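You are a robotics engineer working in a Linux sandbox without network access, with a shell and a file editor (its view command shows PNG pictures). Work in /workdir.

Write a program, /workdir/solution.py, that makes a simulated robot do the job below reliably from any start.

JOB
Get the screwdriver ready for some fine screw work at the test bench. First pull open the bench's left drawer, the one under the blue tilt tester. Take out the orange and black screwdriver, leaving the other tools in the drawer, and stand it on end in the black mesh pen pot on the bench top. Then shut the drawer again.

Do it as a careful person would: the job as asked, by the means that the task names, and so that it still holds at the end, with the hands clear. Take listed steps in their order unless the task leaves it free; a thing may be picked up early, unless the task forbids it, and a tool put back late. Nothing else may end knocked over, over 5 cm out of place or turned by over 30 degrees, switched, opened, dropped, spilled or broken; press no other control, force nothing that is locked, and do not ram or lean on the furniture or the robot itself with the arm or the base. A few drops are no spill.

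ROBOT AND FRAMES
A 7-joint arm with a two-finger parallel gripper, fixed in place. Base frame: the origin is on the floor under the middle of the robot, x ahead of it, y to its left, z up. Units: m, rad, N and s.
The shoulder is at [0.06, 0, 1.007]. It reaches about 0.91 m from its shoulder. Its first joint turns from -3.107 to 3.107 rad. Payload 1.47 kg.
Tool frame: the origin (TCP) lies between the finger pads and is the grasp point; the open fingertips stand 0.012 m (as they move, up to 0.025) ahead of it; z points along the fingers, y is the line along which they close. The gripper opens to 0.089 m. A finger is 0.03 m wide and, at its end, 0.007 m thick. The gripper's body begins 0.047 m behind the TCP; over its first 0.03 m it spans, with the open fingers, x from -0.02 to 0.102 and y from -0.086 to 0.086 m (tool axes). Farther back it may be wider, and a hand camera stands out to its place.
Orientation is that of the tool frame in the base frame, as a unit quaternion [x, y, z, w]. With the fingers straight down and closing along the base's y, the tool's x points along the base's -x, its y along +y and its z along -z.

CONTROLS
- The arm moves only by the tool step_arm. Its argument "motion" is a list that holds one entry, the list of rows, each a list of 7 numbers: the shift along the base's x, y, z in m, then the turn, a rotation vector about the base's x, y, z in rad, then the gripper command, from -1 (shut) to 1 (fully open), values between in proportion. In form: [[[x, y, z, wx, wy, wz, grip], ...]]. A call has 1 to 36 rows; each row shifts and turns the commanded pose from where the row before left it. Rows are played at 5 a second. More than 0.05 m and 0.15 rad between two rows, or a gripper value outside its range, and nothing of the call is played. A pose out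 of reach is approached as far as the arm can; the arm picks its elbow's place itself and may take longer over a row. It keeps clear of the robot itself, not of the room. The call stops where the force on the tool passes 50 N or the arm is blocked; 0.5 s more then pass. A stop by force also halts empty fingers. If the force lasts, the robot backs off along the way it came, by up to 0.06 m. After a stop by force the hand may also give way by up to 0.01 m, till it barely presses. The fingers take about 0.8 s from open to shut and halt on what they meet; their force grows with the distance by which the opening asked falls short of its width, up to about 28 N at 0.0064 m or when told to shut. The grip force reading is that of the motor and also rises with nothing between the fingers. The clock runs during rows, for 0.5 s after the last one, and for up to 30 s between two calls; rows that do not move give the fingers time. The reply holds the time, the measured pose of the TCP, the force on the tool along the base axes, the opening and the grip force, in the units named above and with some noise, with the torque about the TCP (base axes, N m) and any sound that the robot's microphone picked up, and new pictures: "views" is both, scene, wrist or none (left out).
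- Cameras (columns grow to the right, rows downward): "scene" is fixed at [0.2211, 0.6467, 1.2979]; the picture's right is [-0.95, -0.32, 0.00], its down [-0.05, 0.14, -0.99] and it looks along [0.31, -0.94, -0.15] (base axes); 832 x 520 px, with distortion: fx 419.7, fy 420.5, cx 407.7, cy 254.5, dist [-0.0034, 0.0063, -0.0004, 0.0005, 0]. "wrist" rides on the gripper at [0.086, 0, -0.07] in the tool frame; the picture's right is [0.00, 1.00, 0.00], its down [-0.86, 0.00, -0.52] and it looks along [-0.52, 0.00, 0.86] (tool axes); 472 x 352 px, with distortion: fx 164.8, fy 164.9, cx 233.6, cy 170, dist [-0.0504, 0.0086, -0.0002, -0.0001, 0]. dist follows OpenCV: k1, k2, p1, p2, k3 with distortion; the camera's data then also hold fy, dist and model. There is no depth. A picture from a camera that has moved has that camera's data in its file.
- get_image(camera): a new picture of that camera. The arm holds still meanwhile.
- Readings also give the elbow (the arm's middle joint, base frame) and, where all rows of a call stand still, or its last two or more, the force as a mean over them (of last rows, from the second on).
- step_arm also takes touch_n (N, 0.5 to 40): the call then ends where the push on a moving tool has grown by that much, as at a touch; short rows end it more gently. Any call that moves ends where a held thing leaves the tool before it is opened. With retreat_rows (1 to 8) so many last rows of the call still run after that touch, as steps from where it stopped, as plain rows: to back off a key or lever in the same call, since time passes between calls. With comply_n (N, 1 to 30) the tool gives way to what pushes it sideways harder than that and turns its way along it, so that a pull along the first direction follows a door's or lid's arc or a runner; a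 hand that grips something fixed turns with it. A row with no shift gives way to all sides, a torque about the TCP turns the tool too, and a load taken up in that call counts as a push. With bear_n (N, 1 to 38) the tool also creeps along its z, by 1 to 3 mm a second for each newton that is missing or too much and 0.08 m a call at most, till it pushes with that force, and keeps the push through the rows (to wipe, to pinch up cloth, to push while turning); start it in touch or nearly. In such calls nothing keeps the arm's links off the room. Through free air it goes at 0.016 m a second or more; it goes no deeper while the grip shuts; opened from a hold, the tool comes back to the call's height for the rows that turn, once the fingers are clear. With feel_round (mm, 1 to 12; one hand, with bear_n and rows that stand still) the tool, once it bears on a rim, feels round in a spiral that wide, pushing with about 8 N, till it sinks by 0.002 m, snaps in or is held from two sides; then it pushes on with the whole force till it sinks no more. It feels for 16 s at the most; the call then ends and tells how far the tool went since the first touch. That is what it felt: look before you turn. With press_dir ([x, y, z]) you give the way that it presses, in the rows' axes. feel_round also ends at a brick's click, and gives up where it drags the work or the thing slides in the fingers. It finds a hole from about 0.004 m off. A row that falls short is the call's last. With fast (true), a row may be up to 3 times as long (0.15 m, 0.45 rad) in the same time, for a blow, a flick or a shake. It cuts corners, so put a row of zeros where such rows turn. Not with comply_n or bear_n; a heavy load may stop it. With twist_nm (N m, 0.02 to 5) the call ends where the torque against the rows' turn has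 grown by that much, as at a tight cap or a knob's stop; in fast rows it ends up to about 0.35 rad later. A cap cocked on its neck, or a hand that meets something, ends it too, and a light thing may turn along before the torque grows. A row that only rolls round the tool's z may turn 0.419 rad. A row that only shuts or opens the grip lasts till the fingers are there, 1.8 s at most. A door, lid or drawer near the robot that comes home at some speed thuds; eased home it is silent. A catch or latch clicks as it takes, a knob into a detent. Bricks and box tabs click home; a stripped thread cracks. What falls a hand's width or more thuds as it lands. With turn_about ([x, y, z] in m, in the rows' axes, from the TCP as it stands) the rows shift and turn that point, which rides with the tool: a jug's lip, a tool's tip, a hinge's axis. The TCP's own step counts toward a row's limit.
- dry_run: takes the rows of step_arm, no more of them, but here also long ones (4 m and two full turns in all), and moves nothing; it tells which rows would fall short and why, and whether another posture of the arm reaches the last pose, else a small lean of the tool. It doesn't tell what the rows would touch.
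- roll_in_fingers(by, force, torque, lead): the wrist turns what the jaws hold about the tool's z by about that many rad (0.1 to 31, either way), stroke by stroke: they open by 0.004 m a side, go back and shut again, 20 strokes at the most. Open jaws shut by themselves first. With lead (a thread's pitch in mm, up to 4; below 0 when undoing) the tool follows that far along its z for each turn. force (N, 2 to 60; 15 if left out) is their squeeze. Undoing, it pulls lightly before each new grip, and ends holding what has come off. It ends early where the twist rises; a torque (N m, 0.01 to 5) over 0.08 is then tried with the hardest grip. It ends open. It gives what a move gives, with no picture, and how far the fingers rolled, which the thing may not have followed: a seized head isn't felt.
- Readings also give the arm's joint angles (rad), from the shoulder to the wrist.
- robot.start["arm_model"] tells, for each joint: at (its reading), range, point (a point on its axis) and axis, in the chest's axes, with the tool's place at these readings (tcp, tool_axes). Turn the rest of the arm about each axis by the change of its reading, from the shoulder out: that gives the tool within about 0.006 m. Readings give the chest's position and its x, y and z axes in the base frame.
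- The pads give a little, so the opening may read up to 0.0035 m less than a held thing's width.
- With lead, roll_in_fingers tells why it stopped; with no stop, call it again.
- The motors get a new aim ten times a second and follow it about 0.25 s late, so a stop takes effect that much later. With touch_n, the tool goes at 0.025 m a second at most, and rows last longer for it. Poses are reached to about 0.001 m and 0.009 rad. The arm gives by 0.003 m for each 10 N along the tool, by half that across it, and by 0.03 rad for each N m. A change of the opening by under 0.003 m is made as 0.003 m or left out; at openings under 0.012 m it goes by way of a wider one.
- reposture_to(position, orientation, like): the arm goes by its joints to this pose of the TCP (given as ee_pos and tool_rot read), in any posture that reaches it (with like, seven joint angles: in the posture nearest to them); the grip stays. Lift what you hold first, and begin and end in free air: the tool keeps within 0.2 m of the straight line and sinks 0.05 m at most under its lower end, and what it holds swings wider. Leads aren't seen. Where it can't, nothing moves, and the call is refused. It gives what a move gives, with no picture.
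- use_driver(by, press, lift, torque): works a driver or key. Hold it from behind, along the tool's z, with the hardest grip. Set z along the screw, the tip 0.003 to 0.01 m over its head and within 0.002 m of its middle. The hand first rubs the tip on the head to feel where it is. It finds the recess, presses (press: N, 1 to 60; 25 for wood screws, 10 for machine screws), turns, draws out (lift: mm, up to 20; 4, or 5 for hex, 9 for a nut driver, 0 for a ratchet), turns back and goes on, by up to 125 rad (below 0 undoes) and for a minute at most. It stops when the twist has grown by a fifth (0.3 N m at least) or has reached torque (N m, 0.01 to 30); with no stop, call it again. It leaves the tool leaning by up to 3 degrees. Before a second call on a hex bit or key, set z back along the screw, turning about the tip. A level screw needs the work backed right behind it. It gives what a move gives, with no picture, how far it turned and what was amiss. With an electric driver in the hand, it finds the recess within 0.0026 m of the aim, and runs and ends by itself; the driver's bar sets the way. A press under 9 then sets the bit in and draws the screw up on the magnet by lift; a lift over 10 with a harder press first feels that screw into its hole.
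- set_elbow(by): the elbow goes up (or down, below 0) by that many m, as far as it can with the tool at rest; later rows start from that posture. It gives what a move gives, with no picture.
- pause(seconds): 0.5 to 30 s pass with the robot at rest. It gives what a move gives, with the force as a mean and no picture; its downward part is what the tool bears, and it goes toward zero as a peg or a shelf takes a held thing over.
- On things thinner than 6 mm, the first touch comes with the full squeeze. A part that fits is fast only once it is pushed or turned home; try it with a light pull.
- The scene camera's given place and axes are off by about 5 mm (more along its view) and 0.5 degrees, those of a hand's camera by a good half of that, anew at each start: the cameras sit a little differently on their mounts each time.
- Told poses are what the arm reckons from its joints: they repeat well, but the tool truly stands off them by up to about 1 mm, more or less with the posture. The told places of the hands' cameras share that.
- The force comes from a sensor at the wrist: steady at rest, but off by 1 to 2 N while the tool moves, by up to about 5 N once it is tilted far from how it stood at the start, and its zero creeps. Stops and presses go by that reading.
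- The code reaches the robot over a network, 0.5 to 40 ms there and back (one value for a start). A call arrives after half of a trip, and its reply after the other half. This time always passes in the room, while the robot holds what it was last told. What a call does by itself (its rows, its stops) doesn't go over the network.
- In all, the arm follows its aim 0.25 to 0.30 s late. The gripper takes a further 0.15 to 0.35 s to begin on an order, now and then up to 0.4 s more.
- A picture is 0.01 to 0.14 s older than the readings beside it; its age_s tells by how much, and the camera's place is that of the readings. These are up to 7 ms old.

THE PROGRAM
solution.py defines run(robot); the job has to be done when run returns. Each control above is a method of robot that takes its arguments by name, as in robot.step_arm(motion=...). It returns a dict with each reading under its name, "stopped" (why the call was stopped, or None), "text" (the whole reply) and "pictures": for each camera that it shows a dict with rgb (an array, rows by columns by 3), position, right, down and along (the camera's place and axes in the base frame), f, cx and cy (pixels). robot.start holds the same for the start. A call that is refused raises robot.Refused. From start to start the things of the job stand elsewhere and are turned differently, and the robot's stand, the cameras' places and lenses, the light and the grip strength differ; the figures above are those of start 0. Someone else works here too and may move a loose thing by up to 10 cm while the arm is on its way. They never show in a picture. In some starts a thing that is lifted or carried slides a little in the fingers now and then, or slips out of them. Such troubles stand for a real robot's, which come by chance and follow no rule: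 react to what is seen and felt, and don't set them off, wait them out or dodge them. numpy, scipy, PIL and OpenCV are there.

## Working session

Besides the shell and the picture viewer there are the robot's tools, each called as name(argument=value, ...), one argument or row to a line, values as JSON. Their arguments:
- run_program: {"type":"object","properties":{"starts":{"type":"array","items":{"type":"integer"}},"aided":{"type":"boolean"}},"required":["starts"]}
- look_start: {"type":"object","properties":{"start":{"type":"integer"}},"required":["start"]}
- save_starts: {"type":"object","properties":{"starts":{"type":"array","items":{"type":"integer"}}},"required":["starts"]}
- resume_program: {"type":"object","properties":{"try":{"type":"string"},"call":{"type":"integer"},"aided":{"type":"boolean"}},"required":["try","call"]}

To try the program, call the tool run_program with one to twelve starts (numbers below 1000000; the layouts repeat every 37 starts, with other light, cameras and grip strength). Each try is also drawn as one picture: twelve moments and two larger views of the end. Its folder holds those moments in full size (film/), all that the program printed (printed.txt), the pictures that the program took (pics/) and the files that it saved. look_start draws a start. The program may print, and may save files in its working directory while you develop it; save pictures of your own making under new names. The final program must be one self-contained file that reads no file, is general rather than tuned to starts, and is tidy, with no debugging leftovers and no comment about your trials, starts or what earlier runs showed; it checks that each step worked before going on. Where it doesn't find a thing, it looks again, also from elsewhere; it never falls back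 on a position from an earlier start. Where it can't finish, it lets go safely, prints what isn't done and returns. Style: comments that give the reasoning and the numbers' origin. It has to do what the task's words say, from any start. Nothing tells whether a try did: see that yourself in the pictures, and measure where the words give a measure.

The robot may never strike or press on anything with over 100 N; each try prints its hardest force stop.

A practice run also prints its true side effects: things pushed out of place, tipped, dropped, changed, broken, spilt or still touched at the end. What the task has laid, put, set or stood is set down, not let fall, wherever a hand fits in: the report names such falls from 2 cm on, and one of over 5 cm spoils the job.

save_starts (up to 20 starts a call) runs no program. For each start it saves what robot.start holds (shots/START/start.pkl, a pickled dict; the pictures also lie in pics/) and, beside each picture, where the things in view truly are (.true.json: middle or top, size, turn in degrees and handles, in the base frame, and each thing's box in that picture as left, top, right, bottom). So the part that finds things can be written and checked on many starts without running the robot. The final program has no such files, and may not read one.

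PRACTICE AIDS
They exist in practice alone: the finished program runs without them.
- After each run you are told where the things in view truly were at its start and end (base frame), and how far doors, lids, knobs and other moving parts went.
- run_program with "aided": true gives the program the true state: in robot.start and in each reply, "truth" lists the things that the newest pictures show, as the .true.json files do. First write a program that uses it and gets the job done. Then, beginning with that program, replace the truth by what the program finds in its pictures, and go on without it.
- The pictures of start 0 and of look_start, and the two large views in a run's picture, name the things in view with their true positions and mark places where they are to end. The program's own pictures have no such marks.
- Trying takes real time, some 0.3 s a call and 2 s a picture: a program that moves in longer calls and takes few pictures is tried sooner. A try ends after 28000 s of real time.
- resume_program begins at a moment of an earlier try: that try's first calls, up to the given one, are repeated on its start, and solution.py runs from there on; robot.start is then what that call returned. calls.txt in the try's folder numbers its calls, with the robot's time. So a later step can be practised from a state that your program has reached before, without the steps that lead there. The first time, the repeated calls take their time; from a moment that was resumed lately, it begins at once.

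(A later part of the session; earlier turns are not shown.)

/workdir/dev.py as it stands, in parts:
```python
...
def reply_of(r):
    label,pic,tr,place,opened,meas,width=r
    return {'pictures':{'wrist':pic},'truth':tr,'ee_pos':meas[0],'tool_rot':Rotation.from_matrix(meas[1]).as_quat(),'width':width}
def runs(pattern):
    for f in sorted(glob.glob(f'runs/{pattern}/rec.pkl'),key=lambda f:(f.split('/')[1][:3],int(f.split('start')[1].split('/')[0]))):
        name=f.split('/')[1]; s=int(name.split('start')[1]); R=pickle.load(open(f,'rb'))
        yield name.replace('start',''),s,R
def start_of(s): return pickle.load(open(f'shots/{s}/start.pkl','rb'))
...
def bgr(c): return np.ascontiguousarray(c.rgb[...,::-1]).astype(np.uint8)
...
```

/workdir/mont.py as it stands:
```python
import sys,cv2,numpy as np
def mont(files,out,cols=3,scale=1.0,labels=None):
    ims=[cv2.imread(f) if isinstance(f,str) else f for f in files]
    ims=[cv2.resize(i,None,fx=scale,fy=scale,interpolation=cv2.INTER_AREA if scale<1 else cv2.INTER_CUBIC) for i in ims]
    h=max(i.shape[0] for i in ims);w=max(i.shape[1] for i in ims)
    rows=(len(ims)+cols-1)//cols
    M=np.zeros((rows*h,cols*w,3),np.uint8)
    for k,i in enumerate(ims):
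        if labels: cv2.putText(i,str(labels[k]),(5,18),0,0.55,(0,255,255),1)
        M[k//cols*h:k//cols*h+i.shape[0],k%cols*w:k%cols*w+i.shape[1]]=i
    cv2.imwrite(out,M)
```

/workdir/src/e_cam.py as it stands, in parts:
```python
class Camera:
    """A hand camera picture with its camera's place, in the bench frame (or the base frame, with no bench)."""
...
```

```bash
cd /workdir; cat src/e_see.py
```

```text
def mount_error(cameras):
    """How far the camera sits off its told place (right, down, along), from where the open fingertips show."""
    x, y, tip = 0.0145, OPEN / 2, fingertip(OPEN)
    right = polyline([(x, y + 0.008, tip - 0.011), (x, y + 0.008, tip), (x, y, tip), (-x, y, tip), (-x, y, -0.01)], 0.0015)
    outlines = np.array([right, (right * [1, -1, 1])[::-1]])

    def contrast(errors, reach=1.5):
        steps = [-c.step_across(c.light, c.tool[0] + outlines @ c.tool[1].T - (errors @ c.axes)[..., None, None, :], reach)
                 for c in cameras]
        return np.clip(steps, -0.3, 0.9).mean((0, -1, -2))

    tries = np.array(list(product(np.linspace(-0.0105, 0.0105, 15), repeat=3)))
    error, found = climb(contrast, tries[contrast(tries, 2).argmax()], np.full(3, 0.001))
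    return error if found > 0.3 else np.zeros(3)


def search_bench(cameras, around):
    """Tries every place and heading for a wooden corner with the blue tester on it. Returns the best, with the
    area (m2) that speaks for it; the cameras are in the base frame."""
    cell = 0.01
    ticks = np.arange(-1.5, 1.5, cell)
    ground = np.stack(np.meshgrid(ticks + around[0], ticks + around[1]), -1)

    def evidence(height, sign, least):
        points = np.dstack([ground, np.full(ground.shape[:2], height)])
        votes = [np.clip((sign * c.sample(c.warmth, points) - least) / 0.03, -1, 1) for c in cameras]
        return (np.nansum(votes, 0) / np.maximum(1, np.isfinite(votes).sum(0))).astype(np.float32)

    wood, blue = evidence(TOP, 1, 0.075), np.maximum(evidence(0.92, -1, 0.06), -0.2)
    left, right = TESTER
    # Map, x from, x to, y from, y to, weight. The tester's lid is grey, so only its sides count.
    patches = [(wood, LEFT_END, right, EDGE, TESTER_FRONT - 0.01, 1), (wood, 0.2, 1.0, EDGE, TESTER_FRONT - 0.01, 0.5),
               (wood, LEFT_END, left - 0.01, TESTER_FRONT, 0.4, 0.5), (wood, left, right, TESTER_FRONT, 0.17, -0.3),
               (wood, LEFT_END - 0.08, LEFT_END - 0.02, -0.08, 0.4, -0.5), (wood, LEFT_END, 1.0, -0.07, -0.04, -0.3),
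               (blue, left, right, TESTER_FRONT - 0.01, TESTER_FRONT + 0.02, 3)]
    best = []
    middle = (len(ticks) / 2,) * 2
    for degrees in range(0, 360, 2):
        total = 0
        for image, x0, x1, y0, y1, weight in patches:
            view = cv2.getRotationMatrix2D(middle, degrees, 1)
            view[:, 2] -= np.array([x0 + x1, y0 + y1]) / 2 / cell
            size = round((x1 - x0) / cell), round((y1 - y0) / cell)
            total = total + weight * cv2.boxFilter(cv2.warpAffine(image, view, image.shape), -1, size, normalize=False)
        total[ticks < 0.25] = 0  # the robot stands in front of the bench
        row, column = np.unravel_index(total.argmax(), total.shape)
        x, y, _ = around + turn(Z, degrees) @ [ticks[column], ticks[row], 0]
        best.append((total.max() * cell ** 2, x, y, degrees))
    area, *place = max(best)
    return Bench(*place), area


def fit_bench(cameras, bench):
    """Sets the bench exactly, by the borders of its wood: to the room, and to the tester. Cameras as above."""
    left, right = TESTER
    borders = [[(LEFT_END, 0.3, TOP), (LEFT_END, EDGE, TOP)],
               [(LEFT_END, EDGE, TOP_UNDERSIDE), (0.5, EDGE, TOP_UNDERSIDE)],
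               [(right, TESTER_FRONT, 0.93), (right, TESTER_FRONT, TOP), (left, TESTER_FRONT, TOP),
                (left, TESTER_FRONT, 0.93)]]
    borders = [polyline(corners, 0.005) for corners in borders]

    def contrast(place, reaches):
        moved = Bench(*place)
        return sum(np.clip(c.step_across(c.warmth, moved.origin + line @ moved.axes.T, reach), -0.03, 0.2).sum()
                   for c, line, reach in product(cameras, borders, reaches))

    place = bench.place
    for reaches, size in (((2, 5, 8), 0.008), ((1, 2), 0.003)):
        place, _ = climb(lambda p: contrast(p, reaches), place, np.array([size, size, size * 150]))
    return Bench(*place)


def circle(count):
    angles = np.linspace(0, 2 * np.pi, count, endpoint=False)
    return np.c_[np.cos(angles), np.sin(angles), np.zeros(count)]


def pot_likeness(cameras, places):
    """The mesh shows little, but the pot's base is a dark disc on the wood and its rim a dark band; both are
    0.008 m high. The pot may be perched on an instrument's foot, which lifts it a little."""
    ring, likeness = POT_RADIUS * circle(48), []
    for height, camera in product((TOP, TOP + 0.003), cameras):
        foot = np.concatenate([places, np.full((*places.shape[:-1], 1), height)], -1)[..., None, :]
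        light, away = camera.light + camera.hidden, (foot - camera.position) * [1, 1, 0]
        behind = (ring * away).sum(-1, keepdims=True) / np.linalg.norm(away, axis=-1, keepdims=True) / POT_RADIUS
        base = foot + ring + Z * 0.004 * (1 + behind)
        inside, outside = camera.beside(light, base, 2)
        on_wood = camera.beside(camera.warmth, base, 3)[1] > 0.06
        rim = foot + ring + Z * 0.0925
        reach = 0.006 * camera.focal[0] / np.linalg.norm(rim - camera.position, axis=-1, keepdims=True)
        band = np.mean(camera.beside(light, rim, reach), 0) - camera.sample(light, rim)
        likeness.append(np.nan_to_num([np.clip(outside - inside, -1, 1) * on_wood, np.clip(band, -0.5, 0.8)]).sum(0))
    return np.reshape(likeness, (2, len(cameras), *places.shape[:-1], -1)).mean((1, -1)).max(0)


def locate_pot(cameras, near, reach, least=0.6):
    """The pot's middle on the bench top, or None. Seen whole it scores about 1, other things up to 0.5."""
    steps = np.arange(-reach, reach, 0.004)
    places = np.array([p for p in near + np.array(list(product(steps, steps))) if EDGE + 0.015 < p[1] < 0.2])
    place, likeness = climb(lambda p: pot_likeness(cameras, p), places[pot_likeness(cameras, places).argmax()],
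                            np.full(2, 0.002))
    log('   pot', place, likeness)  # DEV
    return place if likeness > least else None


# The screwdriver is known by a (butt, direction) pair. Its handle is round: orange cap, black grip and orange
# collar, each given here by its colour and its (distance from the butt, radius) profile.
PARTS = [(255, [(-0.0007, 0.006), (0.0013, 0.011), (0.005, 0.0152), (0.009, 0.0163), (0.017, 0.0163)]),
         (0, [(0.017, 0.0163), (0.05, 0.016), (0.064, 0.0148), (0.0767, 0.011)]),
         (255, [(0.0767, 0.011), (0.092, 0.0127), (0.098, 0.011), (0.1007, 0.005)])]
PARTS = [(colour, np.vstack([circle(20) * r + Z * s for s, r in profile])) for colour, profile in PARTS]
CAP, COLLAR = 0.009, 0.088


def across(d):
    """Axes whose z is d, and whose x is level."""
    return tool_axes(d, np.cross(Z, d) + X * 1e-6)


class Window:
    """The part of a picture round a guess at the screwdriver, in which drawings of it are compared with what shows."""

    def __init__(self, camera, guess, margin=0.012):
        self.camera = camera
        ends = guess[0] + np.outer([CAP, COLLAR], guess[1])
        corners = camera.pixels(ends[:, None] + np.array(list(product((-1, 1), repeat=3))) * (0.014 + margin))
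        self.low, high = (np.clip(edge((0, 1)), 0, camera.orange.shape[::-1]).astype(int)
                          for edge in (corners.min, corners.max))
        self.seen = camera.orange[self.low[1]:high[1], self.low[0]:high[0]]

    def drawn(self, driver):
        canvas = np.zeros(np.multiply(self.seen.shape, 4), np.uint8)
        eye, axes = (self.camera.position - driver[0]) @ driver[1], across(driver[1])
        for colour, points in sorted(PARTS, key=lambda part: -np.abs(part[1][:, 2] - eye).min()):  # far ones first
            pixels = (self.camera.pixels(driver[0] + points @ axes.T) - self.low + 0.5) * 4 - 0.5
            cv2.fillConvexPoly(canvas, cv2.convexHull(np.round(pixels * 16).astype(np.int32)), colour, shift=4)
        return cv2.resize(canvas, self.seen.shape[::-1], interpolation=cv2.INTER_AREA) / 255

    def match(self, driver):
        """1 where the orange lies just as drawn, 0 where none of it does."""
        if not self.seen.size:
            return 0
        drawn = self.drawn(driver)
        return 2 * np.nansum(drawn * self.seen) / (np.nansum(drawn ** 2 + self.seen ** 2) + 10)


def nudged(driver, by):
    """The screwdriver shifted (3 numbers) and swung about its handle's middle (2), in the axes that `across` gives."""
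    axes = across(driver[1])
    d = unit(driver[1] + axes[:, :2] @ by[3:])
    return driver[0] + (driver[1] - d) * HANDLE / 2 + axes @ by[:3], d


def fit_driver(cameras, guess, free=np.ones(5)):
    """The screwdriver's pose near the guess, and how well each picture agrees with it."""
    moves = np.diag([1, 1, 1, 20, 20])[np.flatnonzero(free)]
    for size in (0.004, 0.0015):
        windows = [Window(camera, guess) for camera in cameras]
        by, _ = climb(lambda k: sum(w.match(nudged(guess, k @ moves)) for w in windows),
                      np.zeros(len(moves)), np.full(len(moves), size))
        guess = nudged(guess, by @ moves)
    return guess, [w.match(guess) for w in windows]


def settled(cameras, driver, doubt):
    """Heights are what pictures tell worst. If the screwdriver lies level to within the doubt, the floor tells it."""
    middle = driver[0] + driver[1] * HANDLE / 2
    for height in (FLOOR + LYING, TOP + LYING):
        if abs(middle[2] - height) < doubt and abs(driver[1][2]) < doubt / 0.1:
            d = unit(driver[1] * [1, 1, 0])
            return fit_driver(cameras, (np.r_[middle[:2], height] - d * HANDLE / 2, d), [1, 0, 1, 1, 0])[0]
    return driver


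def fit_lying(camera, guess):
    """The screwdriver in a close picture, or None if it is not about where it was."""
    driver, (match,) = fit_driver([camera], guess)
    log('   close', *driver, match)  # DEV
    return settled([camera], driver, 0.006) if match > 0.8 else None


def fit_held(camera, grip):
    """How the screwdriver sits in the fingers, or None. It can only slide along the pads and pivot between them."""
    window = Window(camera, carried_by(camera.tool, grip), 0.035)
    pinched = grip[0] - grip[1] * grip[0][0] / grip[1][0]

    def slid(by):
        pivot = turn(Y, by[2])
        return pinched + pivot @ (grip[0] - pinched) + [by[0], 0, by[1]], pivot @ grip[1]

    def score(by):  # the small penalty decides for no change where the cap is out of view
        return window.match(carried_by(camera.tool, slid(by))) - (by[1] / 0.04) ** 2 - abs(by[2]) / 1500

    tries = product(np.arange(-0.012, 0.04, 0.006), [0], np.arange(-48, 49, 8))
    by, _ = climb(score, np.array(max(tries, key=score)), np.array([0.003, 0.002, 3]))
    match = window.match(carried_by(camera.tool, slid(by)))
    log('   held', by * [1000, 1000, 1], match)  # DEV
    return slid(by) if match > 0.5 else None


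def orange_points(cameras):
    """Where the lines of sight to orange spots meet, from any two pictures."""
    points = []
    for a, b in combinations(cameras, 2):
        for u, v in product(a.orange_rays, b.orange_rays):
            (s, t), *_ = np.linalg.lstsq(np.c_[u, -v], b.position - a.position, rcond=None)
            p, q = a.position + s * u, b.position + t * v
            if min(s, t) > 0.05 and np.linalg.norm(p - q) < 0.008:
                points.append((p + q) / 2)
    return points


def locate_driver(cameras):
    """The screwdriver, however it lies or stands, or None: two orange spots as far apart as cap and collar."""
    guesses = [(cap - unit(collar - cap) * CAP, unit(collar - cap))
               for cap, collar in permutations(orange_points(cameras), 2)
               if abs(np.linalg.norm(collar - cap) - (COLLAR - CAP)) < 0.015]
    guesses.sort(key=lambda guess: -sum(Window(camera, guess).match(guess) for camera in cameras))
    fits = [fit_driver(cameras, guess) for guess in guesses[:4]]
    log('   fits', [(np.round(f[0][0], 3), np.round(f[1], 2)) for f in fits])  # DEV
    fits = [(sum(matches), driver) for driver, matches in fits if sorted(matches)[-2] > 0.8]
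    return settled(cameras, max(fits, key=lambda fit: fit[0])[1], 0.014) if fits else None


def other_tools(camera, bench, driver):
    """Spheres over what else lies on the drawer's grey floor: flat dark keys, and bright or coloured pliers."""
    cell = 0.002
    ground = np.stack(np.meshgrid(np.arange(0.015 - SIDE, SIDE - 0.015, cell),
                                  np.arange(PANEL_BACK + 0.015 - bench.opened, 0.05, cell), FLOOR), -1)[:, :, 0]
    light = camera.sample(camera.light + camera.hidden, ground)
    filled = np.uint8(np.nan_to_num(light, nan=np.nanmedian(light)) * 40)
    contrast = light - cv2.medianBlur(filled, 25) / 40
    rays = ground - camera.position
    rays /= np.linalg.norm(rays, axis=-1, keepdims=True)
    free = np.ones(light.shape, bool)
    for *centre, radius in driver_spheres(*driver, 40):
        free &= np.linalg.norm(np.cross(rays, centre - camera.position), axis=-1) > radius * 1.4 + 0.003
    spheres = []
    for mask, radius in ((contrast < -0.25, 0.006), ((contrast > 0.5) | (camera.sample(camera.warmth, ground) > 0.12), 0.015)):
        spheres += [(*xy, FLOOR, radius) for xy in np.unique(np.round(ground[mask & free][:, :2] / radius), axis=0) * radius]
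    return np.reshape(spheres, (-1, 4))
```

```bash
cd /workdir; cat src/f_plan.py src/h_job.py src/i_aided.py; cat dev.py; cat mk_aided.sh
```

```text
def pitched(degrees, camera_side=Z, yaw=0):
    """Fingers towards the bench, so many degrees below level, then turned about the vertical."""
    return turn(Z, yaw) @ turn(X, -degrees) @ tool_axes(Y, camera_side)


def backed(pose, by):
    return pose[0] - pose[1][:, 2] * by, pose[1]


def shifted(pose, by):
    return pose[0] + by, pose[1]


def seen_from(pose, driver):
    return (driver[0] - pose[0]) @ pose[1], driver[1] @ pose[1]


def carried_by(pose, grip):
    return pose[0] + pose[1] @ grip[0], pose[1] @ grip[1]


def driver_spheres(butt, d, count=8):
    return np.vstack([beads(butt + d * 0.015, butt + d * (HANDLE - 0.012), 0.0155, 0.012, count),
                      beads(butt + d * HANDLE, butt + d * (LENGTH - 0.004), 0.004, n=count)])


def tool_gap(centres, radii, tools):
    """Least gap between spheres and the spheres that stand for the other tools."""
    apart = np.linalg.norm(centres[..., None, :] - tools[:, :3], axis=-1) - radii[:, None] - tools[:, 3]
    return apart.min(initial=1)


Grasp = namedtuple("Grasp", "cost pose opening thickness overlap room")
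ON_SHAFT = 0.124  # from the butt: the handle, half a finger's width and 0.006 to spare
APPROACH = 0.11


def grasps(bench, driver, spots, sides, pitches, rolls):
    """Ways to grip the lying screwdriver, best first. A spot is (distance from the butt, thickness, opening);
    side -1 has the camera over the handle. The hand leans along the screwdriver by pitch and across it by roll."""
    butt, d = driver
    walls, solids, found = bench.blocks(floor=False), bench.blocks(), []
    for (spot, thickness, opening), side in product(spots, sides):
        hand = hand_spheres(opening)
        tips, bulk = hand[hand[:, 2] > -0.005], hand[hand[:, 3] > 0.012]
        for pitch, roll in product(pitches, rolls):
            R = turn(d, roll) @ tool_axes(tool_axes(d, -Z)[:, 0], side * d) @ turn(Y, -pitch)
            for overlap in np.arange(0.016, 0.0039, -0.001):  # as deep as the fingertips can go past the axis
                at = backed((butt + d * (spot + abs(pitch) / 5000), R), fingertip(opening) - overlap)
                ends = sweep([at], tips)
                if min(gap(ends, tips[:, 3], solids)[0], tool_gap(ends, tips[:, 3], bench.tools)) > 0.0015:
                    break
            else:
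                continue
            room = min(path_gap([backed(at, APPROACH), at], hand, walls), path_gap([at], bulk, solids))
            if room > 0.002:
                cost = abs(roll) / 30 + max(0, 0.014 - room) * 150 + max(0, 0.011 - overlap) * 300
                found.append(Grasp(cost + abs(pitch + 10) / 30, at, opening, thickness, overlap, room))
    return sorted(found, key=lambda g: g.cost)


def carrying_grasps(bench, driver):
    """Sure grips on the shaft. With the camera over the handle, the hand sees how the screwdriver sits in it."""
    found = grasps(bench, driver, [(ON_SHAFT, 0.006, 0.02)], [-1], (0, -10, -20, -30), (0, -7, 7, -14, 14, -21, 21))
    return [g for g in found if g.overlap > 0.0085 and g.room > 0.007]


def shifting_grasps(bench, driver):
    """Any grip that will do for moving the screwdriver a short way."""
    spots = [(0.035, 0.033, 0.044), (0.06, 0.031, 0.042), (ON_SHAFT, 0.006, 0.015), (0.15, 0.006, 0.015)]
    return grasps(bench, driver, spots, (-1, 1), range(-30, 31, 10), range(-42, 43, 7))


def shifts(bench, driver, grasp):
    """Paths, with their costs, that lay the screwdriver level on a clear part of the drawer's floor."""
    at, walls = grasp.pose, bench.blocks(floor=False)
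    grip = seen_from(at, driver)
    body, hand = driver_spheres(*grip), hand_spheres(grasp.opening)
    both = np.vstack([body, hand])
    needed = min(0.005, path_gap([at], both, walls) - 0.001)
    level = tool_axes(Z, driver[1])[:, 0]
    middle = driver[0] + driver[1] * LENGTH / 2
    for x, y, yaw in product(np.arange(-0.2, 0.21, 0.025), np.arange(-0.25, -0.12, 0.025), (0, -25, 25)):
        d = turn(Z, yaw) @ level
        butt = np.array([x, y, FLOOR + LYING]) - d * LENGTH / 2
        far = np.hypot(x - middle[0], y - middle[1])
        if far > (0.16 if bench.in_drawer(middle) else 0.3) or ends_apart((butt, d), driver) < 0.01:
            continue
        upright = backed((butt + d * ON_SHAFT, tool_axes(-Z, -d) @ turn(Y, 10)), 0.013)
        if path_gap([backed(upright, APPROACH), upright], hand, walls) < 0.02:
            continue
        R = tool_axes(d, Z) @ tool_axes(driver[1], Z).T @ at[1]
        end = butt - R @ grip[0], R
        height = max(at[0][2], end[0][2]) + 0.012  # enough to pass over flat tools
        path = [shifted(pose, Z * (height - pose[0][2])) for pose in (at, end)] + [end]
        if path_gap([at] + path, both, walls) > needed and path_gap([end], body, walls) > 0.015:
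            passing = tool_gap(sweep(along(path[:2]), both), both[:, 3], bench.tools)
            landing = tool_gap(sweep([end], both), both[:, 3], bench.tools)
            yield 4 * far + abs(yaw) / 100 + 200 * (max(0, 0.002 - passing) + max(0, 0.012 - landing)), path


def way_out(at, driver):
    """From the grasp to free air over the drawer."""
    butt, d = driver
    if butt[2] > TOP_UNDERSIDE:
        return [shifted(at, Z * 0.03), shifted(at, Z * 0.14)]
    out = min(0, EDGE - 0.05 - max(butt[1], butt[1] + d[1] * LENGTH), -0.1 - at[0][1])
    clear = backed(shifted(at, Z * 0.025 + Y * out), 0.01)
    return [shifted(at, Z * 0.02), clear, backed(shifted(clear, Z * (0.89 - clear[0][2])), 0.04)]


def standing(grip, pot, heading, height, tilt=0):
    """The tool's pose that holds the screwdriver tip up, with its butt over the pot's middle at that height."""
    R = turn(Z, heading) @ turn(X, -tilt) @ tool_axes(Z, Y) @ tool_axes(grip[1], Z).T
    return np.r_[pot, height] - R @ grip[0], R


OVER_RIM = TOP + POT_HEIGHT + 0.022


def way_in(grip, pot, heading):
    """Poses before the pot, over it, and on its floor."""
    over = standing(grip, pot, heading, OVER_RIM)
    return [shifted(over, -Y * 0.08), over, standing(grip, pot, heading, TOP + POT_FLOOR)]


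def carries(bench, start, grip, body):
    """Paths, with their costs and headings, from `start` to where the camera sees the pot past the handle."""
    load, blocks = np.vstack([body, driver_spheres(*grip)]), bench.blocks()
    needed = min(0.015, path_gap([start], load, blocks) - 0.002)
    for heading in (0, 25, -25, 50, -50):
        rest = way_in(grip, bench.pot, heading)
        rest.append(backed(rest[-1], 0.08))
        if path_gap(rest, body, blocks) < 0.006:
            continue
        aside = -0.1 if heading >= 0 else 0.1
        sight = shifted(standing(grip, bench.pot, heading, 0.99, 50), turn(Z, heading / 2) @ [aside, -0.21, 0])
        w = rotvec(sight[1] @ start[1].T)
        for w in [w] + ([w - unit(w) * 2 * np.pi] if np.linalg.norm(w) > 2 else []):
            half = (start[0] + sight[0]) / 2 + Z * 0.02, Rotation.from_rotvec(w / 2).as_matrix() @ start[1]
            if path_gap([start, half, sight, rest[0]], load, blocks) > needed:
                yield abs(heading) / 60 + np.linalg.norm(w) / 6, heading, [start, half, sight], rest
BY_HANDLE = 0.14  # further out, the handle comes too near the robot's stand; the front panel is held from above instead


class Job(Mover):

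    def go(self, options, purpose, **more):
        index = self.begin(options, **more)
        if index is None:
            raise Trouble(f"the arm has no clear way to {purpose}")
        return index

    def view(self, x, y, z, pitch, yaw=0, label=''):
        self.go([(abs(more) / 30, [(np.array([x, y, z]), pitched(pitch, Z, yaw + more))])
                 for more in (0, -15, 15, -30, 30)], "look")
        return self.look(label)

    def pinch(self, thickness, what):
        """Shuts the fingers and checks by their opening that they hold what they should."""
        self.grip(0)
        log('pinch', what, self.width, self.reply['contact_force'])  # DEV
        if not -0.0045 < self.width - thickness < 0.004:
            raise Trouble(f"the fingers did not close on the {what}")

    def back_off(self, opening, by):
        self.commanded = self.measured
        self.grip(opening)
        self.reach(backed(self.pose, by), speed=0.1)

    # The drawer

    def slide_by_handle(self, goal):
        bench, options = self.bench, []
        for side, yaw in product((X, -X), (0, -12, 12, -24, 24)):
            R = pitched(12, side, yaw)  # any steeper and the hand would meet the top's overhang
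            at, end = (backed((Z * BAR - Y * out, R), 0.003) for out in (bench.opened, goal))
            options.append((abs(yaw) / 30, [backed(at, 0.06), at, end, backed(end, 0.05)]))
        self.grip(0.036)
        before, at, end, _ = options[self.go(options, "the drawer's handle")][1]
        try:
            self.reach(before, backed(at, 0.035))
            self.reach(at, touch_n=6)
            self.pinch(0.012, "drawer's handle")
            if goal > 0:
                self.move(end, speed=0.06, comply_n=10)
            else:  # eased home, until the frame stops it
                self.move(shifted(end, -Y * 0.015), speed=0.06, comply_n=10)
                self.commanded = self.measured
                self.move(shifted(self.pose, Y * 0.03), speed=0.02, touch_n=10)
            if self.width > 0.007:
                bench.opened += at[0][1] - self.pose[0][1]
            log('slid', self.pose[0], self.width, self.reply['contact_force'], self.reply['stopped'])  # DEV
            if abs(bench.opened - goal) > 0.012:
                raise Trouble("the drawer did not follow the hand")
        finally:
            self.back_off(0.036, 0.05)

    def slide_by_panel(self, goal):
        bench, options = self.bench, []
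        middle, thickness = (PANEL_FACE + PANEL_BACK) / 2, 0.022
        for side, x in product((X, -X), (0, -0.1, -0.2)):
            at, end = ((np.array([x, middle - out, PANEL_TOP - 0.002]), tool_axes(-Z, side))
                       for out in (bench.opened, goal))
            options.append((abs(x) * 4, [backed(at, 0.06), at, end, backed(end, 0.06)]))
        self.grip(0.046)
        blocks = bench.blocks(opened=max(goal, bench.opened))
        before, at, end, _ = options[self.go(options, "the drawer's front", blocks=blocks)][1]
        try:
            self.reach(before, backed(at, 0.035))
            self.reach(at, touch_n=6)
            self.pinch(thickness, "drawer's front")
            self.grip(thickness + 0.005)  # a loose hold cannot bind on the runners
            self.move(shifted(end, Y * np.sign(goal - bench.opened) * 0.02), speed=0.07)
            self.move(end, touch_n=8)
            self.pinch(thickness, "drawer's front")
            bench.opened = middle - self.pose[0][1]
            if abs(bench.opened - goal) > 0.02:
                raise Trouble("the drawer stuck on its way")
        finally:
            self.back_off(0.046, 0.06)

    # The screwdriver

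    def take(self, driver, grasp):
        """From above the grasp, steers onto the screwdriver by two closer looks and grips it."""
        at = grasp.pose
        for back, allowed in ((APPROACH, 0.015), (0.04, 0.007)):
            self.reach(backed(at, back))
            now = fit_lying([self.look('pre')], driver)
            if now is None or ends_apart(now, driver) > allowed:
                raise Trouble("the screwdriver is not where it was")
            spin = tool_axes(now[1], Z) @ tool_axes(driver[1], Z).T
            at, driver = (now[0] + spin @ (at[0] - driver[0]), spin @ at[1]), now
        self.reach(backed(at, 0.025))
        if self.move(at, speed=0.015, touch_n=4):
            short = np.linalg.norm(self.pose[0] - at[0])
            log('touched short by', short, grasp.overlap, self.reply['contact_force'])  # DEV
            if grasp.overlap - short < 0.003:
                raise Trouble("the fingers met something above the screwdriver")
            self.reach(backed(self.pose, 0.0005))
        self.pinch(grasp.thickness, "screwdriver")
        self.hold(seen_from(self.pose, driver))
        self.look('gripped')  # DEV
        return self.pose

    def hold(self, grip):
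        self.held = grip
        self.load = driver_spheres(*grip) if grip else np.zeros((0, 4))

    def carry(self, *poses, **options):
        """A move with the screwdriver, which may slip out on the way."""
        stopped = self.move(*poses, **options)
        if self.width < 0.002:
            log('LOST', stopped)  # DEV
            self.hold(None)
            raise Trouble("the screwdriver slipped out of the fingers")
        if stopped and "touch_n" not in options:
            raise Trouble(f"the arm was stopped ({stopped})")
        return stopped

    def look_in_hand(self, label=''):
        """Finds how the screwdriver now sits in the fingers, as it may have slid."""
        camera = self.look(label)
        grip = fit_held(camera, self.pose, self.held)
        if grip is None:
            raise Trouble("the screwdriver has slid too far in the fingers")
        self.hold(grip)
        return camera

    def shift(self, driver):
        """Moves the screwdriver away from the drawer's walls or other tools, to where the shaft can be gripped well."""
        choices = shifting_grasps(self.bench, driver)
        choices = choices[min(self.misses, len(choices) // 2):][:6]  # a grip that has failed is not tried again
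        options, chosen = [], []
        for grasp in choices:
            for cost, path in sorted(shifts(self.bench, driver, grasp), key=lambda s: s[0])[:3]:
                options.append((grasp.cost + cost, [backed(grasp.pose, APPROACH), grasp.pose, *path]))
                chosen.append(grasp)
        self.grip(0.02)
        index = self.go(options, "the screwdriver")
        grasp, path = chosen[index], options[index][1][2:]
        log('shift', seen_from(grasp.pose, driver), grasp[2:], grasp.pose[1][:, 2], path[-1][0] - grasp.pose[0])  # DEV
        self.grip(grasp.opening)
        self.misses += 1
        correction = self.take(driver, grasp)[0] - grasp.pose[0]
        path = [shifted(pose, correction) for pose in path]
        self.way_back = path[1:]
        self.carry(*path[:2], speed=0.06)
        self.carry(shifted(path[2], -Z * 0.002), speed=0.02, touch_n=3)
        self.hold(None)
        self.misses = 0
        self.back_off(grasp.opening, APPROACH)

    def pick(self, driver, choices):
        bench, options, chosen = self.bench, [], []
        walls = bench.blocks(floor=False)
        for grasp in choices[:6]:
            at = grasp.pose
            grip, out = seen_from(at, driver), way_out(at, driver)
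            load = np.vstack([self.body, driver_spheres(*grip)])
            if path_gap([at] + out, load, walls) > min(0.002, path_gap([at], load, walls) - 0.002):
                for cost, _, path, rest in carries(bench, out[-1], grip, self.body):
                    options.append((grasp.cost + cost, [backed(at, APPROACH), at] + out + path[1:] + rest))
                    chosen.append(grasp)
        self.grip(choices[0].opening)
        index = self.begin(options)
        if index is None:
            return False
        grasp = chosen[index]
        log('pick', seen_from(grasp.pose, driver), grasp[2:], grasp.pose[1][:, 2])  # DEV
        at = self.take(driver, grasp)
        out = way_out(at, driver)
        self.way_back = out[::-1] + [at]
        self.carry(*out)
        self.look_in_hand('lifted')
        return True

    def put_in_pot(self):
        bench = self.bench
        for _ in range(3):
            ways = list(carries(bench, self.pose, self.held, self.body))
            options = [(cost, path + rest) for cost, _, path, rest in ways]
            _, heading, path, _ = ways[self.go(options, "the pen pot", reluctance=2)]
            log('heading', heading)  # DEV
            self.carry(*path[1:])
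            pot = locate_pot([self.look_in_hand('sight')], bench.pot)
            if pot is None:
                raise Trouble("the pen pot is not where it was")
            moved, bench.pot = np.linalg.norm(pot - bench.pot), pot
            if moved > 0.03:
                continue
            self.carry(*way_in(self.held, pot, heading)[:2], speed=0.1)
            self.look_in_hand('over')
            self.carry(way_in(self.held, pot, heading)[1])
            blocked = self.carry(standing(self.held, pot, heading, TOP + POT_FLOOR + 0.015), touch_n=3)
            around = locate_pot([self.look_in_hand('in')], pot, 0.03)
            butt = carried_by(self.pose, self.held)[0]
            if not blocked and around is not None and np.linalg.norm(around - butt[:2]) < POT_RADIUS - 0.012:
                self.carry(standing(self.held, (pot + around) / 2, heading, TOP + POT_FLOOR + 0.008), speed=0.03)
                if self.carry(shifted(self.pose, -Z * 0.022), speed=0.006, touch_n=2):
                    self.look('down')  # DEV
                    self.hold(None)
                    self.grip(0.03)
                    self.back_off(OPEN, 0.09)
                    return
            self.carry(shifted(self.pose, Z * (OVER_RIM - carried_by(self.pose, self.held)[0][2])), speed=0.06)
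            self.carry(shifted(self.pose, -Y * 0.08))
        raise Trouble("the screwdriver would not go into the pen pot")

    def free_hand(self):
        """Lays what the hand holds back where it came from, and withdraws."""
        if self.held and self.width > 0.002:
            if self.pose[0][2] > TOP and self.pose[0][1] > EDGE - 0.05:  # out of the pot, and off the bench
                self.move(shifted(self.pose, Z * max(0, OVER_RIM + ON_SHAFT - self.pose[0][2])), speed=0.06)
                self.move(shifted(self.pose, -Y * 0.12))
            if self.pose[0][2] > PANEL_TOP:
                self.go([(0, self.way_back)], "the drawer")
                self.move(*self.way_back[:-1], touch_n=8)
            self.move(self.way_back[-1], touch_n=8)
        self.hold(None)
        self.back_off(max(self.asked_width, self.width + 0.01), 0.08)

    def find_screwdriver(self):
        bench, cameras = self.bench, []
        self.grip(OPEN)
        for place in ((-0.02, -0.29, 1.02, 62), (-0.14, -0.27, 0.99, 58), (0.12, -0.27, 0.99, 58),
                      (bench.pot[0] - 0.1, -0.16, 1.1, 30), (bench.pot[0] + 0.02, -0.2, 1.02, 15)):
            cameras.append(self.view(*place, label='find'))
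            driver = locate_driver(cameras)
            if driver and (len(cameras) > 1):
                bench.tools = other_tools(cameras[0], bench, driver)
                return driver
        raise Trouble("the screwdriver is nowhere to be seen")

    def stands_in_pot(self):
        cameras = [self.look('away'), self.view(self.bench.pot[0] - 0.1, -0.16, 1.1, 30, label='check')]
        pot = locate_pot(cameras, self.bench.pot)
        self.bench.pot = self.bench.pot if pot is None else pot
        driver = locate_driver(cameras)
        return driver and in_pot(self.bench.pot, driver)

    def stand_screwdriver(self):
        self.misses = 0
        for _ in range(10):
            driver = self.find_screwdriver()
            if in_pot(self.bench.pot, driver):
                return
            try:
                choices = carrying_grasps(self.bench, driver)
                if choices and self.pick(driver, choices):
                    self.put_in_pot()
                    if self.stands_in_pot():
                        return
                else:
                    self.shift(driver)
            except Trouble as trouble:
                log('!!!', trouble)  # DEV
                self.free_hand()
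        raise Trouble("it did not work in ten goes")


def ends_apart(a, b):
    return max(np.linalg.norm(a[0] - b[0] + s * (a[1] - b[1])) for s in (0, ON_SHAFT))


def in_pot(pot, driver):
    low = min(driver[0], driver[0] + driver[1] * LENGTH, key=lambda end: end[2])
    return np.linalg.norm(low[:2] - pot) < POT_RADIUS and abs(low[2] - TOP) < 0.02 and abs(driver[1][2]) > 0.8
def exact_driver(cam):
    t = truth(cam.reply, 'screwdriver')
    if t is None: return None
    butt, d = true_driver(cam.reply, cam.bench)
    if abs(d[2]) < 0.05:
        e = cam.bench.axes.T @ turn(Z, t['yaw']) @ X; e *= np.sign(e @ d)
        butt, d = butt + (d - e) * LENGTH / 2, e
    return butt, d
def fit_lying(cams, guess): return exact_driver(cams[-1])
def locate_driver(cams): return next((d for d in map(exact_driver, cams[::-1]) if d), None)
def fit_held(cam, pose, guess):
    g = seen_from(pose, exact_driver(cam)); g = g[0] * [1, 0, 1], unit(g[1] * [1, 0, 1])
    if g[1] @ guess[1] < 0.999: log('!!! SLID', guess, g)
    return g if g[1][0] < -0.75 else None
def locate_pot(cams, near, reach=0.13): return true_pot(cams[-1].reply, cams[-1].bench)
def other_tools(cam, bench, driver): return np.zeros((0, 4))

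def run(robot):
    try:
        m = Job(robot); m.hold(None)
        t = truth(m.reply, 'drawer'); a = unit(t['axis'])
        m.bench = b = Bench(*t['handles'][0][:2], round(np.degrees(np.arctan2(a[1], a[0])) - 270))
        b.pot = np.array([0.155, 0.019])
        m.view(-0.12, -0.17, 1.12, 45, label='bench')
        b.pot = locate_pot([m.view(0.0, -0.17, 0.95, 25, label='bench')], None)
        m.slide_by_handle(BY_HANDLE)
        m.slide_by_panel(TRAVEL)
        m.stand_screwdriver()
        m.slide_by_panel(BY_HANDLE)
        m.slide_by_handle(0)
        m.view(0.05, -0.19, 0.98, 15, label='end')
        log('END', truth(m.reply, 'screwdriver'))
    except Trouble as e:
        log('!!! GAVE UP', e)
    finally:
        pickle.dump(REC, open('rec.pkl', 'wb'))
import pickle,glob,sys,time
exec(''.join(open(f'src/{n}.py').read() for n in 'a_geom z_dev b_arm c_room e_cam e_see f_plan'.split()))
from mont import mont
def reply_of(r):
    label,pic,tr,place,opened,meas,width=r
    return {'pictures':{'wrist':pic},'truth':tr,'ee_pos':meas[0],'tool_rot':Rotation.from_matrix(meas[1]).as_quat(),'width':width}
def runs(pattern):
    for f in sorted(glob.glob(f'runs/{pattern}/rec.pkl'),key=lambda f:(f.split('/')[1][:3],int(f.split('start')[1].split('/')[0]))):
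        name=f.split('/')[1]; s=int(name.split('start')[1]); R=pickle.load(open(f,'rb'))
        yield name.replace('start',''),s,R
def start_of(s): return pickle.load(open(f'shots/{s}/start.pkl','rb'))
def bench_of(r):
    b=Bench(*r[3]); b.opened=r[4]; return b
def bgr(c): return np.ascontiguousarray(c.rgb[...,::-1]).astype(np.uint8)
def true_bench(s):
    import json
    for f in glob.glob(f'shots/{s}/pics/*.true.json'):
        j=json.load(open(f)); j=j if isinstance(j,list) else j.get('things',j)
        for t in j:
            if 'drawer' in t['name']:
                a=unit(t['axis']); return Bench(*t['handles'][0][:2], round(np.degrees(np.arctan2(a[1], a[0])) - 270))
def berr(b,t): return np.r_[t.local(b.origin)[:2]*1000,(b.place[2]-t.place[2]+180)%360-180]
import os
def mounts():
    M=pickle.load(open('v/mounts.pkl','rb')) if os.path.exists('v/mounts.pkl') else {}
    return M
def mount_of(s,R,M=mounts()):
    if s not in M:
        M[s]=mount_error([Camera(reply_of(r)) for r in R if r[0]=='bench']); pickle.dump(M,open('v/mounts.pkl','wb'))
    return M[s]
def cam_of(r,m):
    c=Camera(reply_of(r),bench_of(r),m); c.reply=reply_of(r); c.bench=bench_of(r); return c
def exact(cam):
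    t = truth(cam.reply, 'screwdriver')
    if t is None: return None
    butt, d = true_driver(cam.reply, cam.bench)
    if abs(d[2]) < 0.05:
        e = cam.bench.axes.T @ turn(Z, t['yaw']) @ X; e *= np.sign(e @ d)
        butt, d = butt + (d - e) * LENGTH / 2, e
    return butt, d
def log(*a): pass
def derr(e,t):
    A=across(t[1]); A=A*[1,np.sign(A[2,1]) or 1,1]
    return np.r_[((e[0]+e[1]*.124)-(t[0]+t[1]*.124))@A*1000,np.degrees((e[1]@A)[:2])]
cat src/a_geom.py src/z_dev.py src/b_arm.py src/c_room.py src/d_move.py src/e_cam.py src/f_plan.py src/h_job.py src/i_aided.py > solution.py
```

```bash
cd /workdir; cat t17.py t18.py t19.py recmont.py mont.py; ls runs; cat runs/015_start22/log.txt | cut -c1-260 | head -60
```

```text
from dev import *
import dev
def parts(p):
    s0,s1,r1,s2,r2,r3,s3=p[:7]
    P=[(255,[(s0,r1*.37),(s0+.002,r1*.675),(s0+.006,r1*.93),(s0+.010,r1),(s1,r1)]),(0,[(s1,r1),(0.05,0.016),(0.064,0.0148),(s2,r2)]),(255,[(s2,r2),(s3-.0085,r3),(s3-.0025,r3*.86),(s3,.005)])]
    dev.PARTS[:]=[(c,np.vstack([circle(20)*r+Z*s for s,r in pr])) for c,pr in P]
def real(t,p):
    d=unit(t[1]*[1,1,0]); return np.r_[t[0][:2],p[7]], unit(d+Z*(p[8]-p[7])/.09)
W=[]
for name,s,R in runs('01[045]_*'):
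    m=mount_of(s,R)
    for r in R[:16]:
        if r[0] in('find','pre','drawer','drawer2'):
            c=cam_of(r,m); t=exact(c)
            if t and abs(t[1][2])<.03:
                w=Window(c,t)
                if w.match(t)>.7: W.append([w,t,r[0]])
print(len(W))
p=np.array([0,.016,.0163,.077,.012,.0128,.102,.764,.759])
def sc(p):
    parts(p); return np.mean([w.match(real(t,p)) for w,t,_ in W])
for it in range(5):
    for j in range(9):
        o=np.linspace(-.001,.001,3); v=[sc(p+np.eye(9)[j]*x) for x in o]; c=np.polyfit(o,v,2); p[j]+=1.4*np.clip(-c[1]/2/c[0],-.001,.001) if c[0]<0 else o[np.argmax(v)]
    print(p*1000,sc(p))
parts(p)
for lab in ('find','pre'):
    E=[derr(fit_driver([w.camera],real(t,p))[0],real(t,p)) for w,t,l in W if l==lab]; print(lab,np.median(E,0),np.std(E,0))
from dev import *
import dev
dev.log=lambda *a:LG.append(a)
LG=[];E=[];H={};L=[];N=[]
for name,s,R in runs('01[45]_*'):
    m=mount_of(s,R); g=None
    for i,r in enumerate(R[:24]):
        if r[0]=='pre':
            c=cam_of(r,m); t=exact(c); d=unit(t[1]*[1,1,0]); e=fit_lying(c,(np.r_[t[0][:2]+[.003,-.003],.762],turn(Z,2)@d))
            if e is None or e[1][2]!=0 or t[1][2]!=0: print(name,i,LG[-1][1:],e)
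            else: E.append([*derr(e,t),LG[-1][2][2],LG[-1][1][2]+LG[-1][2][2]*.05-.762,LG[-1][3]])
        if r[0] in('lifted','sight','over'):
            c=cam_of(r,m); t=seen_from(c.tool,true_driver(c.reply,c.bench)); g0=(np.array([.124,0,.036]),unit([-.985,0,-.174]))
            t0=time.time(); e=fit_held(c,g0)
            if e is None: print(name,i,'held none',LG[-1]); continue
            H.setdefault(r[0],[]).append([*((e[0]-t[0])*1000)[[0,2]],np.degrees(e[1][2]-t[1][2]),LG[-1][2],time.time()-t0])
        if r[0]=='find' and i==2:
            c=cam_of(r,m); T=other_tools(c,c.bench,exact(c)); im=cv2.resize(bgr(c)[10:230,80:400],None,fx=1.3,fy=1.3)
            for p,q in zip((c.pixels(T[:,:3])-[80,10])*1.3,T[:,3]): cv2.circle(im,tuple(p.astype(int)),1,(0,0,255) if q<.01 else (255,0,0),-1)
            L.append(im);N.append(name+' %d'%len(T))
E=np.array(E); print(len(E),E.mean(0),E.std(0),np.abs(E).max(0),E[:,-1].min(),sep='\n')
for k,v in H.items(): print(k,np.mean(v,0),np.std(v,0),np.min(v,0),np.max(v,0))
mont(L,'v/m.png',4,1,N)
from dev import *
L=[];N=[]
for name,s,R in runs('014_start17'):
    m=mount_of(s,R)
    for i in (4,5,14,15,16):
        c=cam_of(R[i],m); t=exact(c); print(truth(c.reply,'screwdriver'))
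        e,_=fit_driver([c],t); w=Window(c,t)
        for q in (t,e):
            im=np.dstack([np.nan_to_num(w.seen)*0,w.drawn(q),np.nan_to_num(w.seen)]); k=420/im.shape[0]
            im=cv2.resize((im*255).astype(np.uint8),None,fx=k,fy=k,interpolation=cv2.INTER_NEAREST)
            x=im.shape[1]//2; L.append(im[:,max(0,x-110):x+110].copy());N.append('%d %.2f %.3f'%(i,w.match(q),q[1][2]))
        im=bgr(c)[w.low[1]:w.low[1]+w.seen.shape[0],w.low[0]:w.low[0]+w.seen.shape[1]]; im=cv2.resize(im,None,fx=k,fy=k,interpolation=cv2.INTER_CUBIC)
        L.append(im[:,max(0,x-110):x+110].copy());N.append('')
mont(L[:12],'v/m.png',6,1,N)
import pickle,sys,numpy as np
from mont import mont
def show(run,out,sel=None,cols=4,scale=0.85):
    R=pickle.load(open(f'runs/{run}/rec.pkl','rb'))
    if sel is not None: R=[r for i,r in enumerate(R) if i in sel or r[0] in sel]
    mont([r[1]['rgb'][...,::-1].copy() for r in R],out,cols,scale,[r[0] for r in R])
if __name__=='__main__':
    show(sys.argv[1],'v/m.png',[int(a) if a.isdigit() else a for a in sys.argv[2:]] or None)
import sys,cv2,numpy as np
def mont(files,out,cols=3,scale=1.0,labels=None):
    ims=[cv2.imread(f) if isinstance(f,str) else f for f in files]
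    ims=[cv2.resize(i,None,fx=scale,fy=scale,interpolation=cv2.INTER_AREA if scale<1 else cv2.INTER_CUBIC) for i in ims]
    h=max(i.shape[0] for i in ims);w=max(i.shape[1] for i in ims)
    rows=(len(ims)+cols-1)//cols
    M=np.zeros((rows*h,cols*w,3),np.uint8)
    for k,i in enumerate(ims):
        if labels: cv2.putText(i,str(labels[k]),(5,18),0,0.55,(0,255,255),1)
        M[k//cols*h:k//cols*h+i.shape[0],k%cols*w:k%cols*w+i.shape[1]]=i
    cv2.imwrite(out,M)
003_start0
004_start2
005_start14
005_start27
005_start9
006_start14
006_start9
007_start0
007_start1
007_start14
007_start2
007_start3
007_start4
007_start5
007_start9
008_start0
008_start2
009_start5
010_start0
010_start10
010_start11
010_start12
010_start13
010_start15
010_start16
010_start2
010_start4
010_start6
010_start7
010_start8
011_start7
012_start13
013_start12
014_start13
014_start14
014_start17
014_start18
014_start7
014_start9
015_start17
015_start19
015_start20
015_start21
015_start22
015_start23
015_start24
015_start25
015_start26
015_start28
begin 0 5 cost 0.00 total 0.51 ease 2.25 [-1.286 -0.286  0.147  2.208 -0.527  0.548  0.8  ] 1 3.4
SNAP 0 bench t 4.3 drv inhand pot [0.155 0.019]
   swing off [-1.21  -0.087  0.024  2.476 -0.076 -0.155  0.351] [-0.01   0.    -0.014 -0.005 -0.116  0.005  0.094] None
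begin 0 5 cost 0.00 total 0.52 ease 1.52 [-1.176  0.109 -0.061  2.748  0.395 -0.866 -0.112] 1 7.5
SNAP 1 bench t 8.5 drv inhand pot [0.155 0.019]
begin 5 10 cost 0.00 total 0.46 ease 1.11 [-0.505  1.4   -0.967  2.224  0.28  -1.13  -0.545] 1 14.0
pinch drawer's handle 0.0111 [1.5, 5.0, 5.1]
slid [-0.001 -0.142  0.799] 0.0111 [3.5, 3.1, 4.4] None
begin 0 6 cost 0.00 total 0.85 ease 0.95 [-0.607  0.706 -1.112  1.616  0.661  1.242  1.295] 2 36.1
pinch drawer's front 0.0181 [0.4, -0.3, 3.1]
pinch drawer's front 0.0181 [0.2, -8.0, -0.1]
begin 0 5 cost 0.00 total 0.38 ease 1.96 [ 1.232  0.778 -2.565  2.621  0.451  0.751 -0.067] 1 58.6
SNAP 2 find t 59.5 drv [ 0.088 -0.207  0.762] [-0.984  0.176  0.   ] inhand pot [0.155 0.019]
begin 0 5 cost 0.00 total 0.14 ease 2.47 [ 1.106  0.68  -2.127  2.514  0.515  0.569  0.204] 1 60.9
SNAP 3 find t 61.8 drv [ 0.088 -0.207  0.762] [-0.984  0.176  0.   ] inhand pot [0.155 0.019]
begin 0 36 cost 0.25 total 0.79 ease 0.99 [-0.09   1.03  -1.525  1.884  0.885  1.35   1.461] 1 68.8
pick (array([0.124, 0.   , 0.036]), array([-0.985,  0.   , -0.174])) (0.02, 0.006, np.float64(0.010999999999999996), np.float64(0.05216811409063328)) [ 0.17  -0.033 -0.985]
SNAP 4 pre t 70.6 drv [ 0.088 -0.207  0.762] [-0.984  0.176  0.   ] inhand pot [0.155 0.019]
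SNAP 5 pre t 72.7 drv [ 0.088 -0.207  0.762] [-0.984  0.176  0.   ] inhand pot [0.155 0.019]
pinch screwdriver 0.0059 [0.0, -0.3, -0.3]
SNAP 6 gripped t 78.4 drv [ 0.088 -0.207  0.762] [-0.984  0.176  0.   ] inhand [ 0.124 -0.001  0.036] [-0.986  0.014 -0.168] pot [0.155 0.019]
SNAP 7 lifted t 81.1 drv [ 0.08  -0.208  0.915] [-0.981  0.193  0.018] inhand [0.124 0.001 0.036] [-0.983 -0.003 -0.184] pot [0.155 0.019]
begin 0 6 cost 0.25 total 0.26 ease 1.00 [-0.08   0.937 -1.586  1.854  0.785  1.398  1.47 ] 1 81.1
heading 0
SNAP 8 sight t 86.2 drv [ 0.054 -0.19   0.988] [0.    0.758 0.652] inhand [0.125 0.002 0.037] [-0.985 -0.003 -0.174] pot [0.155 0.019]
LOST stopped in row 13: the held thing left the tool; the commanded pose is now the measured one
!!! the screwdriver slipped out of the fingers
begin 0 5 cost 0.00 total 0.64 ease 2.28 [ 0.737  1.128 -2.269  2.559  0.974  1.086 -0.455] 1 98.2
SNAP 9 find t 99.2 drv [ 0.153 -0.033  0.746] [ 0.018 -0.053  0.998] inhand pot [0.155 0.02 ]
begin 0 5 cost 0.00 total 0.11 ease 2.62 [ 0.765  1.188 -1.979  2.44   1.131  0.974 -0.208] 1 100.5
SNAP 10 find t 101.5 drv [ 0.153 -0.033  0.746] [ 0.018 -0.053  0.998] inhand pot [0.155 0.02 ]
!!! the arm has no clear way to the screwdriver
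begin 0 5 cost 0.00 total 0.10 ease 2.25 [ 0.79   1.076 -2.287  2.567  0.922  1.032 -0.418] 1 111.9
SNAP 11 find t 113.7 drv [ 0.153 -0.033  0.746] [ 0.018 -0.053  0.998] inhand pot [0.155 0.02 ]
begin 0 5 cost 0.00 total 0.12 ease 2.60 [ 0.802  1.114 -1.978  2.448  1.071  0.906 -0.173] 1 114.8
SNAP 12 find t 115.8 drv [ 0.153 -0.033  0.746] [ 0.018 -0.053  0.998] inhand pot [0.155 0.02 ]
!!! the arm has no clear way to the screwdriver
begin 0 5 cost 0.00 total 0.10 ease 2.23 [ 0.83   1.038 -2.304  2.572  0.882  0.995 -0.389] 1 125.7
SNAP 13 find t 126.7 drv [ 0.153 -0.033  0.746] [ 0.018 -0.053  0.998] inhand pot [0.155 0.02 ]
begin 0 5 cost 0.00 total 0.12 ease 2.62 [ 0.829  1.063 -1.98   2.454  1.025  0.861 -0.146] 1 127.8
SNAP 14 find t 128.8 drv [ 0.153 -0.033  0.746] [ 0.018 -0.053  0.998] inhand pot [0.155 0.02 ]
!!! the arm has no clear way to the screwdriver
begin 0 5 cost 0.00 total 0.10 ease 2.21 [ 0.866  1.007 -2.32   2.577  0.845  0.963 -0.362] 1 138.2
SNAP 15 find t 139.1 drv [ 0.153 -0.033  0.746] [ 0.018 -0.053  0.998] inhand pot [0.155 0.02 ]
begin 0 5 cost 0.00 total 0.12 ease 2.62 [ 0.853  1.02  -1.984  2.459  0.984  0.823 -0.12 ] 1 140.3
SNAP 16 find t 141.3 drv [ 0.153 -0.033  0.746] [ 0.018 -0.053  0.998] inhand pot [0.155 0.02 ]
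!!! the arm has no clear way to the screwdriver
begin 0 5 cost 0.00 total 0.10 ease 2.19 [ 0.897  0.981 -2.336  2.582  0.813  0.938 -0.339] 1 151.5
SNAP 17 find t 152.5 drv [ 0.153 -0.033  0.746] [ 0.018 -0.053  0.998] inhand pot [0.155 0.02 ]
begin 0 5 cost 0.00 total 0.12 ease 2.62 [ 0.874  0.983 -1.989  2.464  0.947  0.792 -0.096] 1 153.7
SNAP 18 find t 154.6 drv [ 0.153 -0.033  0.746] [ 0.018 -0.053  0.998] inhand pot [0.155 0.02 ]
!!! the arm has no clear way to the screwdriver
begin 0 5 cost 0.00 total 0.10 ease 2.18 [ 0.923  0.961 -2.349  2.585  0.786  0.918 -0.319] 1 165.4
SNAP 19 find t 167.2 drv [ 0.153 -0.033  0.746] [ 0.018 -0.053  0.998] inhand pot [0.155 0.02 ]
begin 0 5 cost 0.00 total 0.12 ease 2.61 [ 0.892  0.952 -1.995  2.469  0.914  0.766 -0.075] 1 168.4
SNAP 20 find t 169.4 drv [ 0.153 -0.033  0.746] [ 0.018 -0.053  0.998] inhand pot [0.155 0.02 ]
!!! the arm has no clear way to the screwdriver
begin 0 5 cost 0.00 total 0.10 ease 2.17 [ 0.945  0.944 -2.362  2.588  0.763  0.901 -0.302] 1 179.3
SNAP 21 find t 180.3 drv [ 0.153 -0.033  0.746] [ 0.018 -0.053  0.998] inhand pot [0.155 0.02 ]
begin 0 5 cost 0.00 total 0.12 ease 2.61 [ 0.892  0.952 -1.995  2.469  0.913  0.766 -0.074] 1 181.5
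```

View /workdir/start0/pics/000_scene.png

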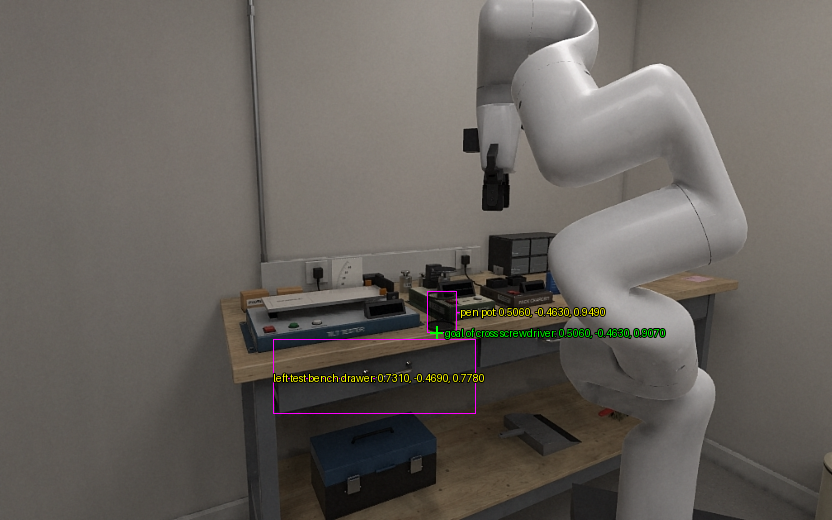

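```bash
cd /workdir; grep -h -A0 'SLID\|LOST' runs/01*/log.txt | cut -c1-250; grep -l 'SLID\|LOST' runs/01*/log.txt; python -c "
from dev import *
F=[]
for s in range(37):
    p=start_of(s)['pictures']['wrist']; F.append([p['f'],p['cx'],p['cy'],*p['rgb'].shape[:2],p['dist'][0]])
print(np.min(F,0),np.max(F,0))
L=[];N=[]
for name,s,R in runs('015_*'):
    for i,r in enumerate(R[:14]):
        if r[0] in('sight','over') and len(L)<16: L.append(bgr(Camera(reply_of(r)))[:260,100:370].copy());N.append(name+' '+r[0])
mont(L,'v/m.png',4,1.2,N)
"
```

```text
!!! LOST hover stopped in row 17: the held thing left the tool; the commanded pose is now the measured one 0.0 501]
--
LOST stopped in row 6: the held thing left the tool; the commanded pose is now the measured one
--
LOST stopped in row 6: the held thing left the tool; the commanded pose is now the measured one
--
LOST stopped in row 6: the held thing left the tool; the commanded pose is now the measured one
--
LOST stopped in row 13: the held thing left the tool; the commanded pose is now the measured one
--
!!! SLID (array([ 0.125, -0.   ,  0.035]), array([-0.986,  0.   , -0.167])) (array([0.125, 0.   , 0.041]), array([-0.975, -0.   , -0.221]))
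runs/010_start7/log.txt
runs/014_start17/log.txt
runs/014_start18/log.txt
runs/015_start22/log.txt
runs/015_start26/log.txt
[164.8  233.6  170.   352.   472.    -0.05] [164.8  233.6  170.   352.   472.    -0.05]
```

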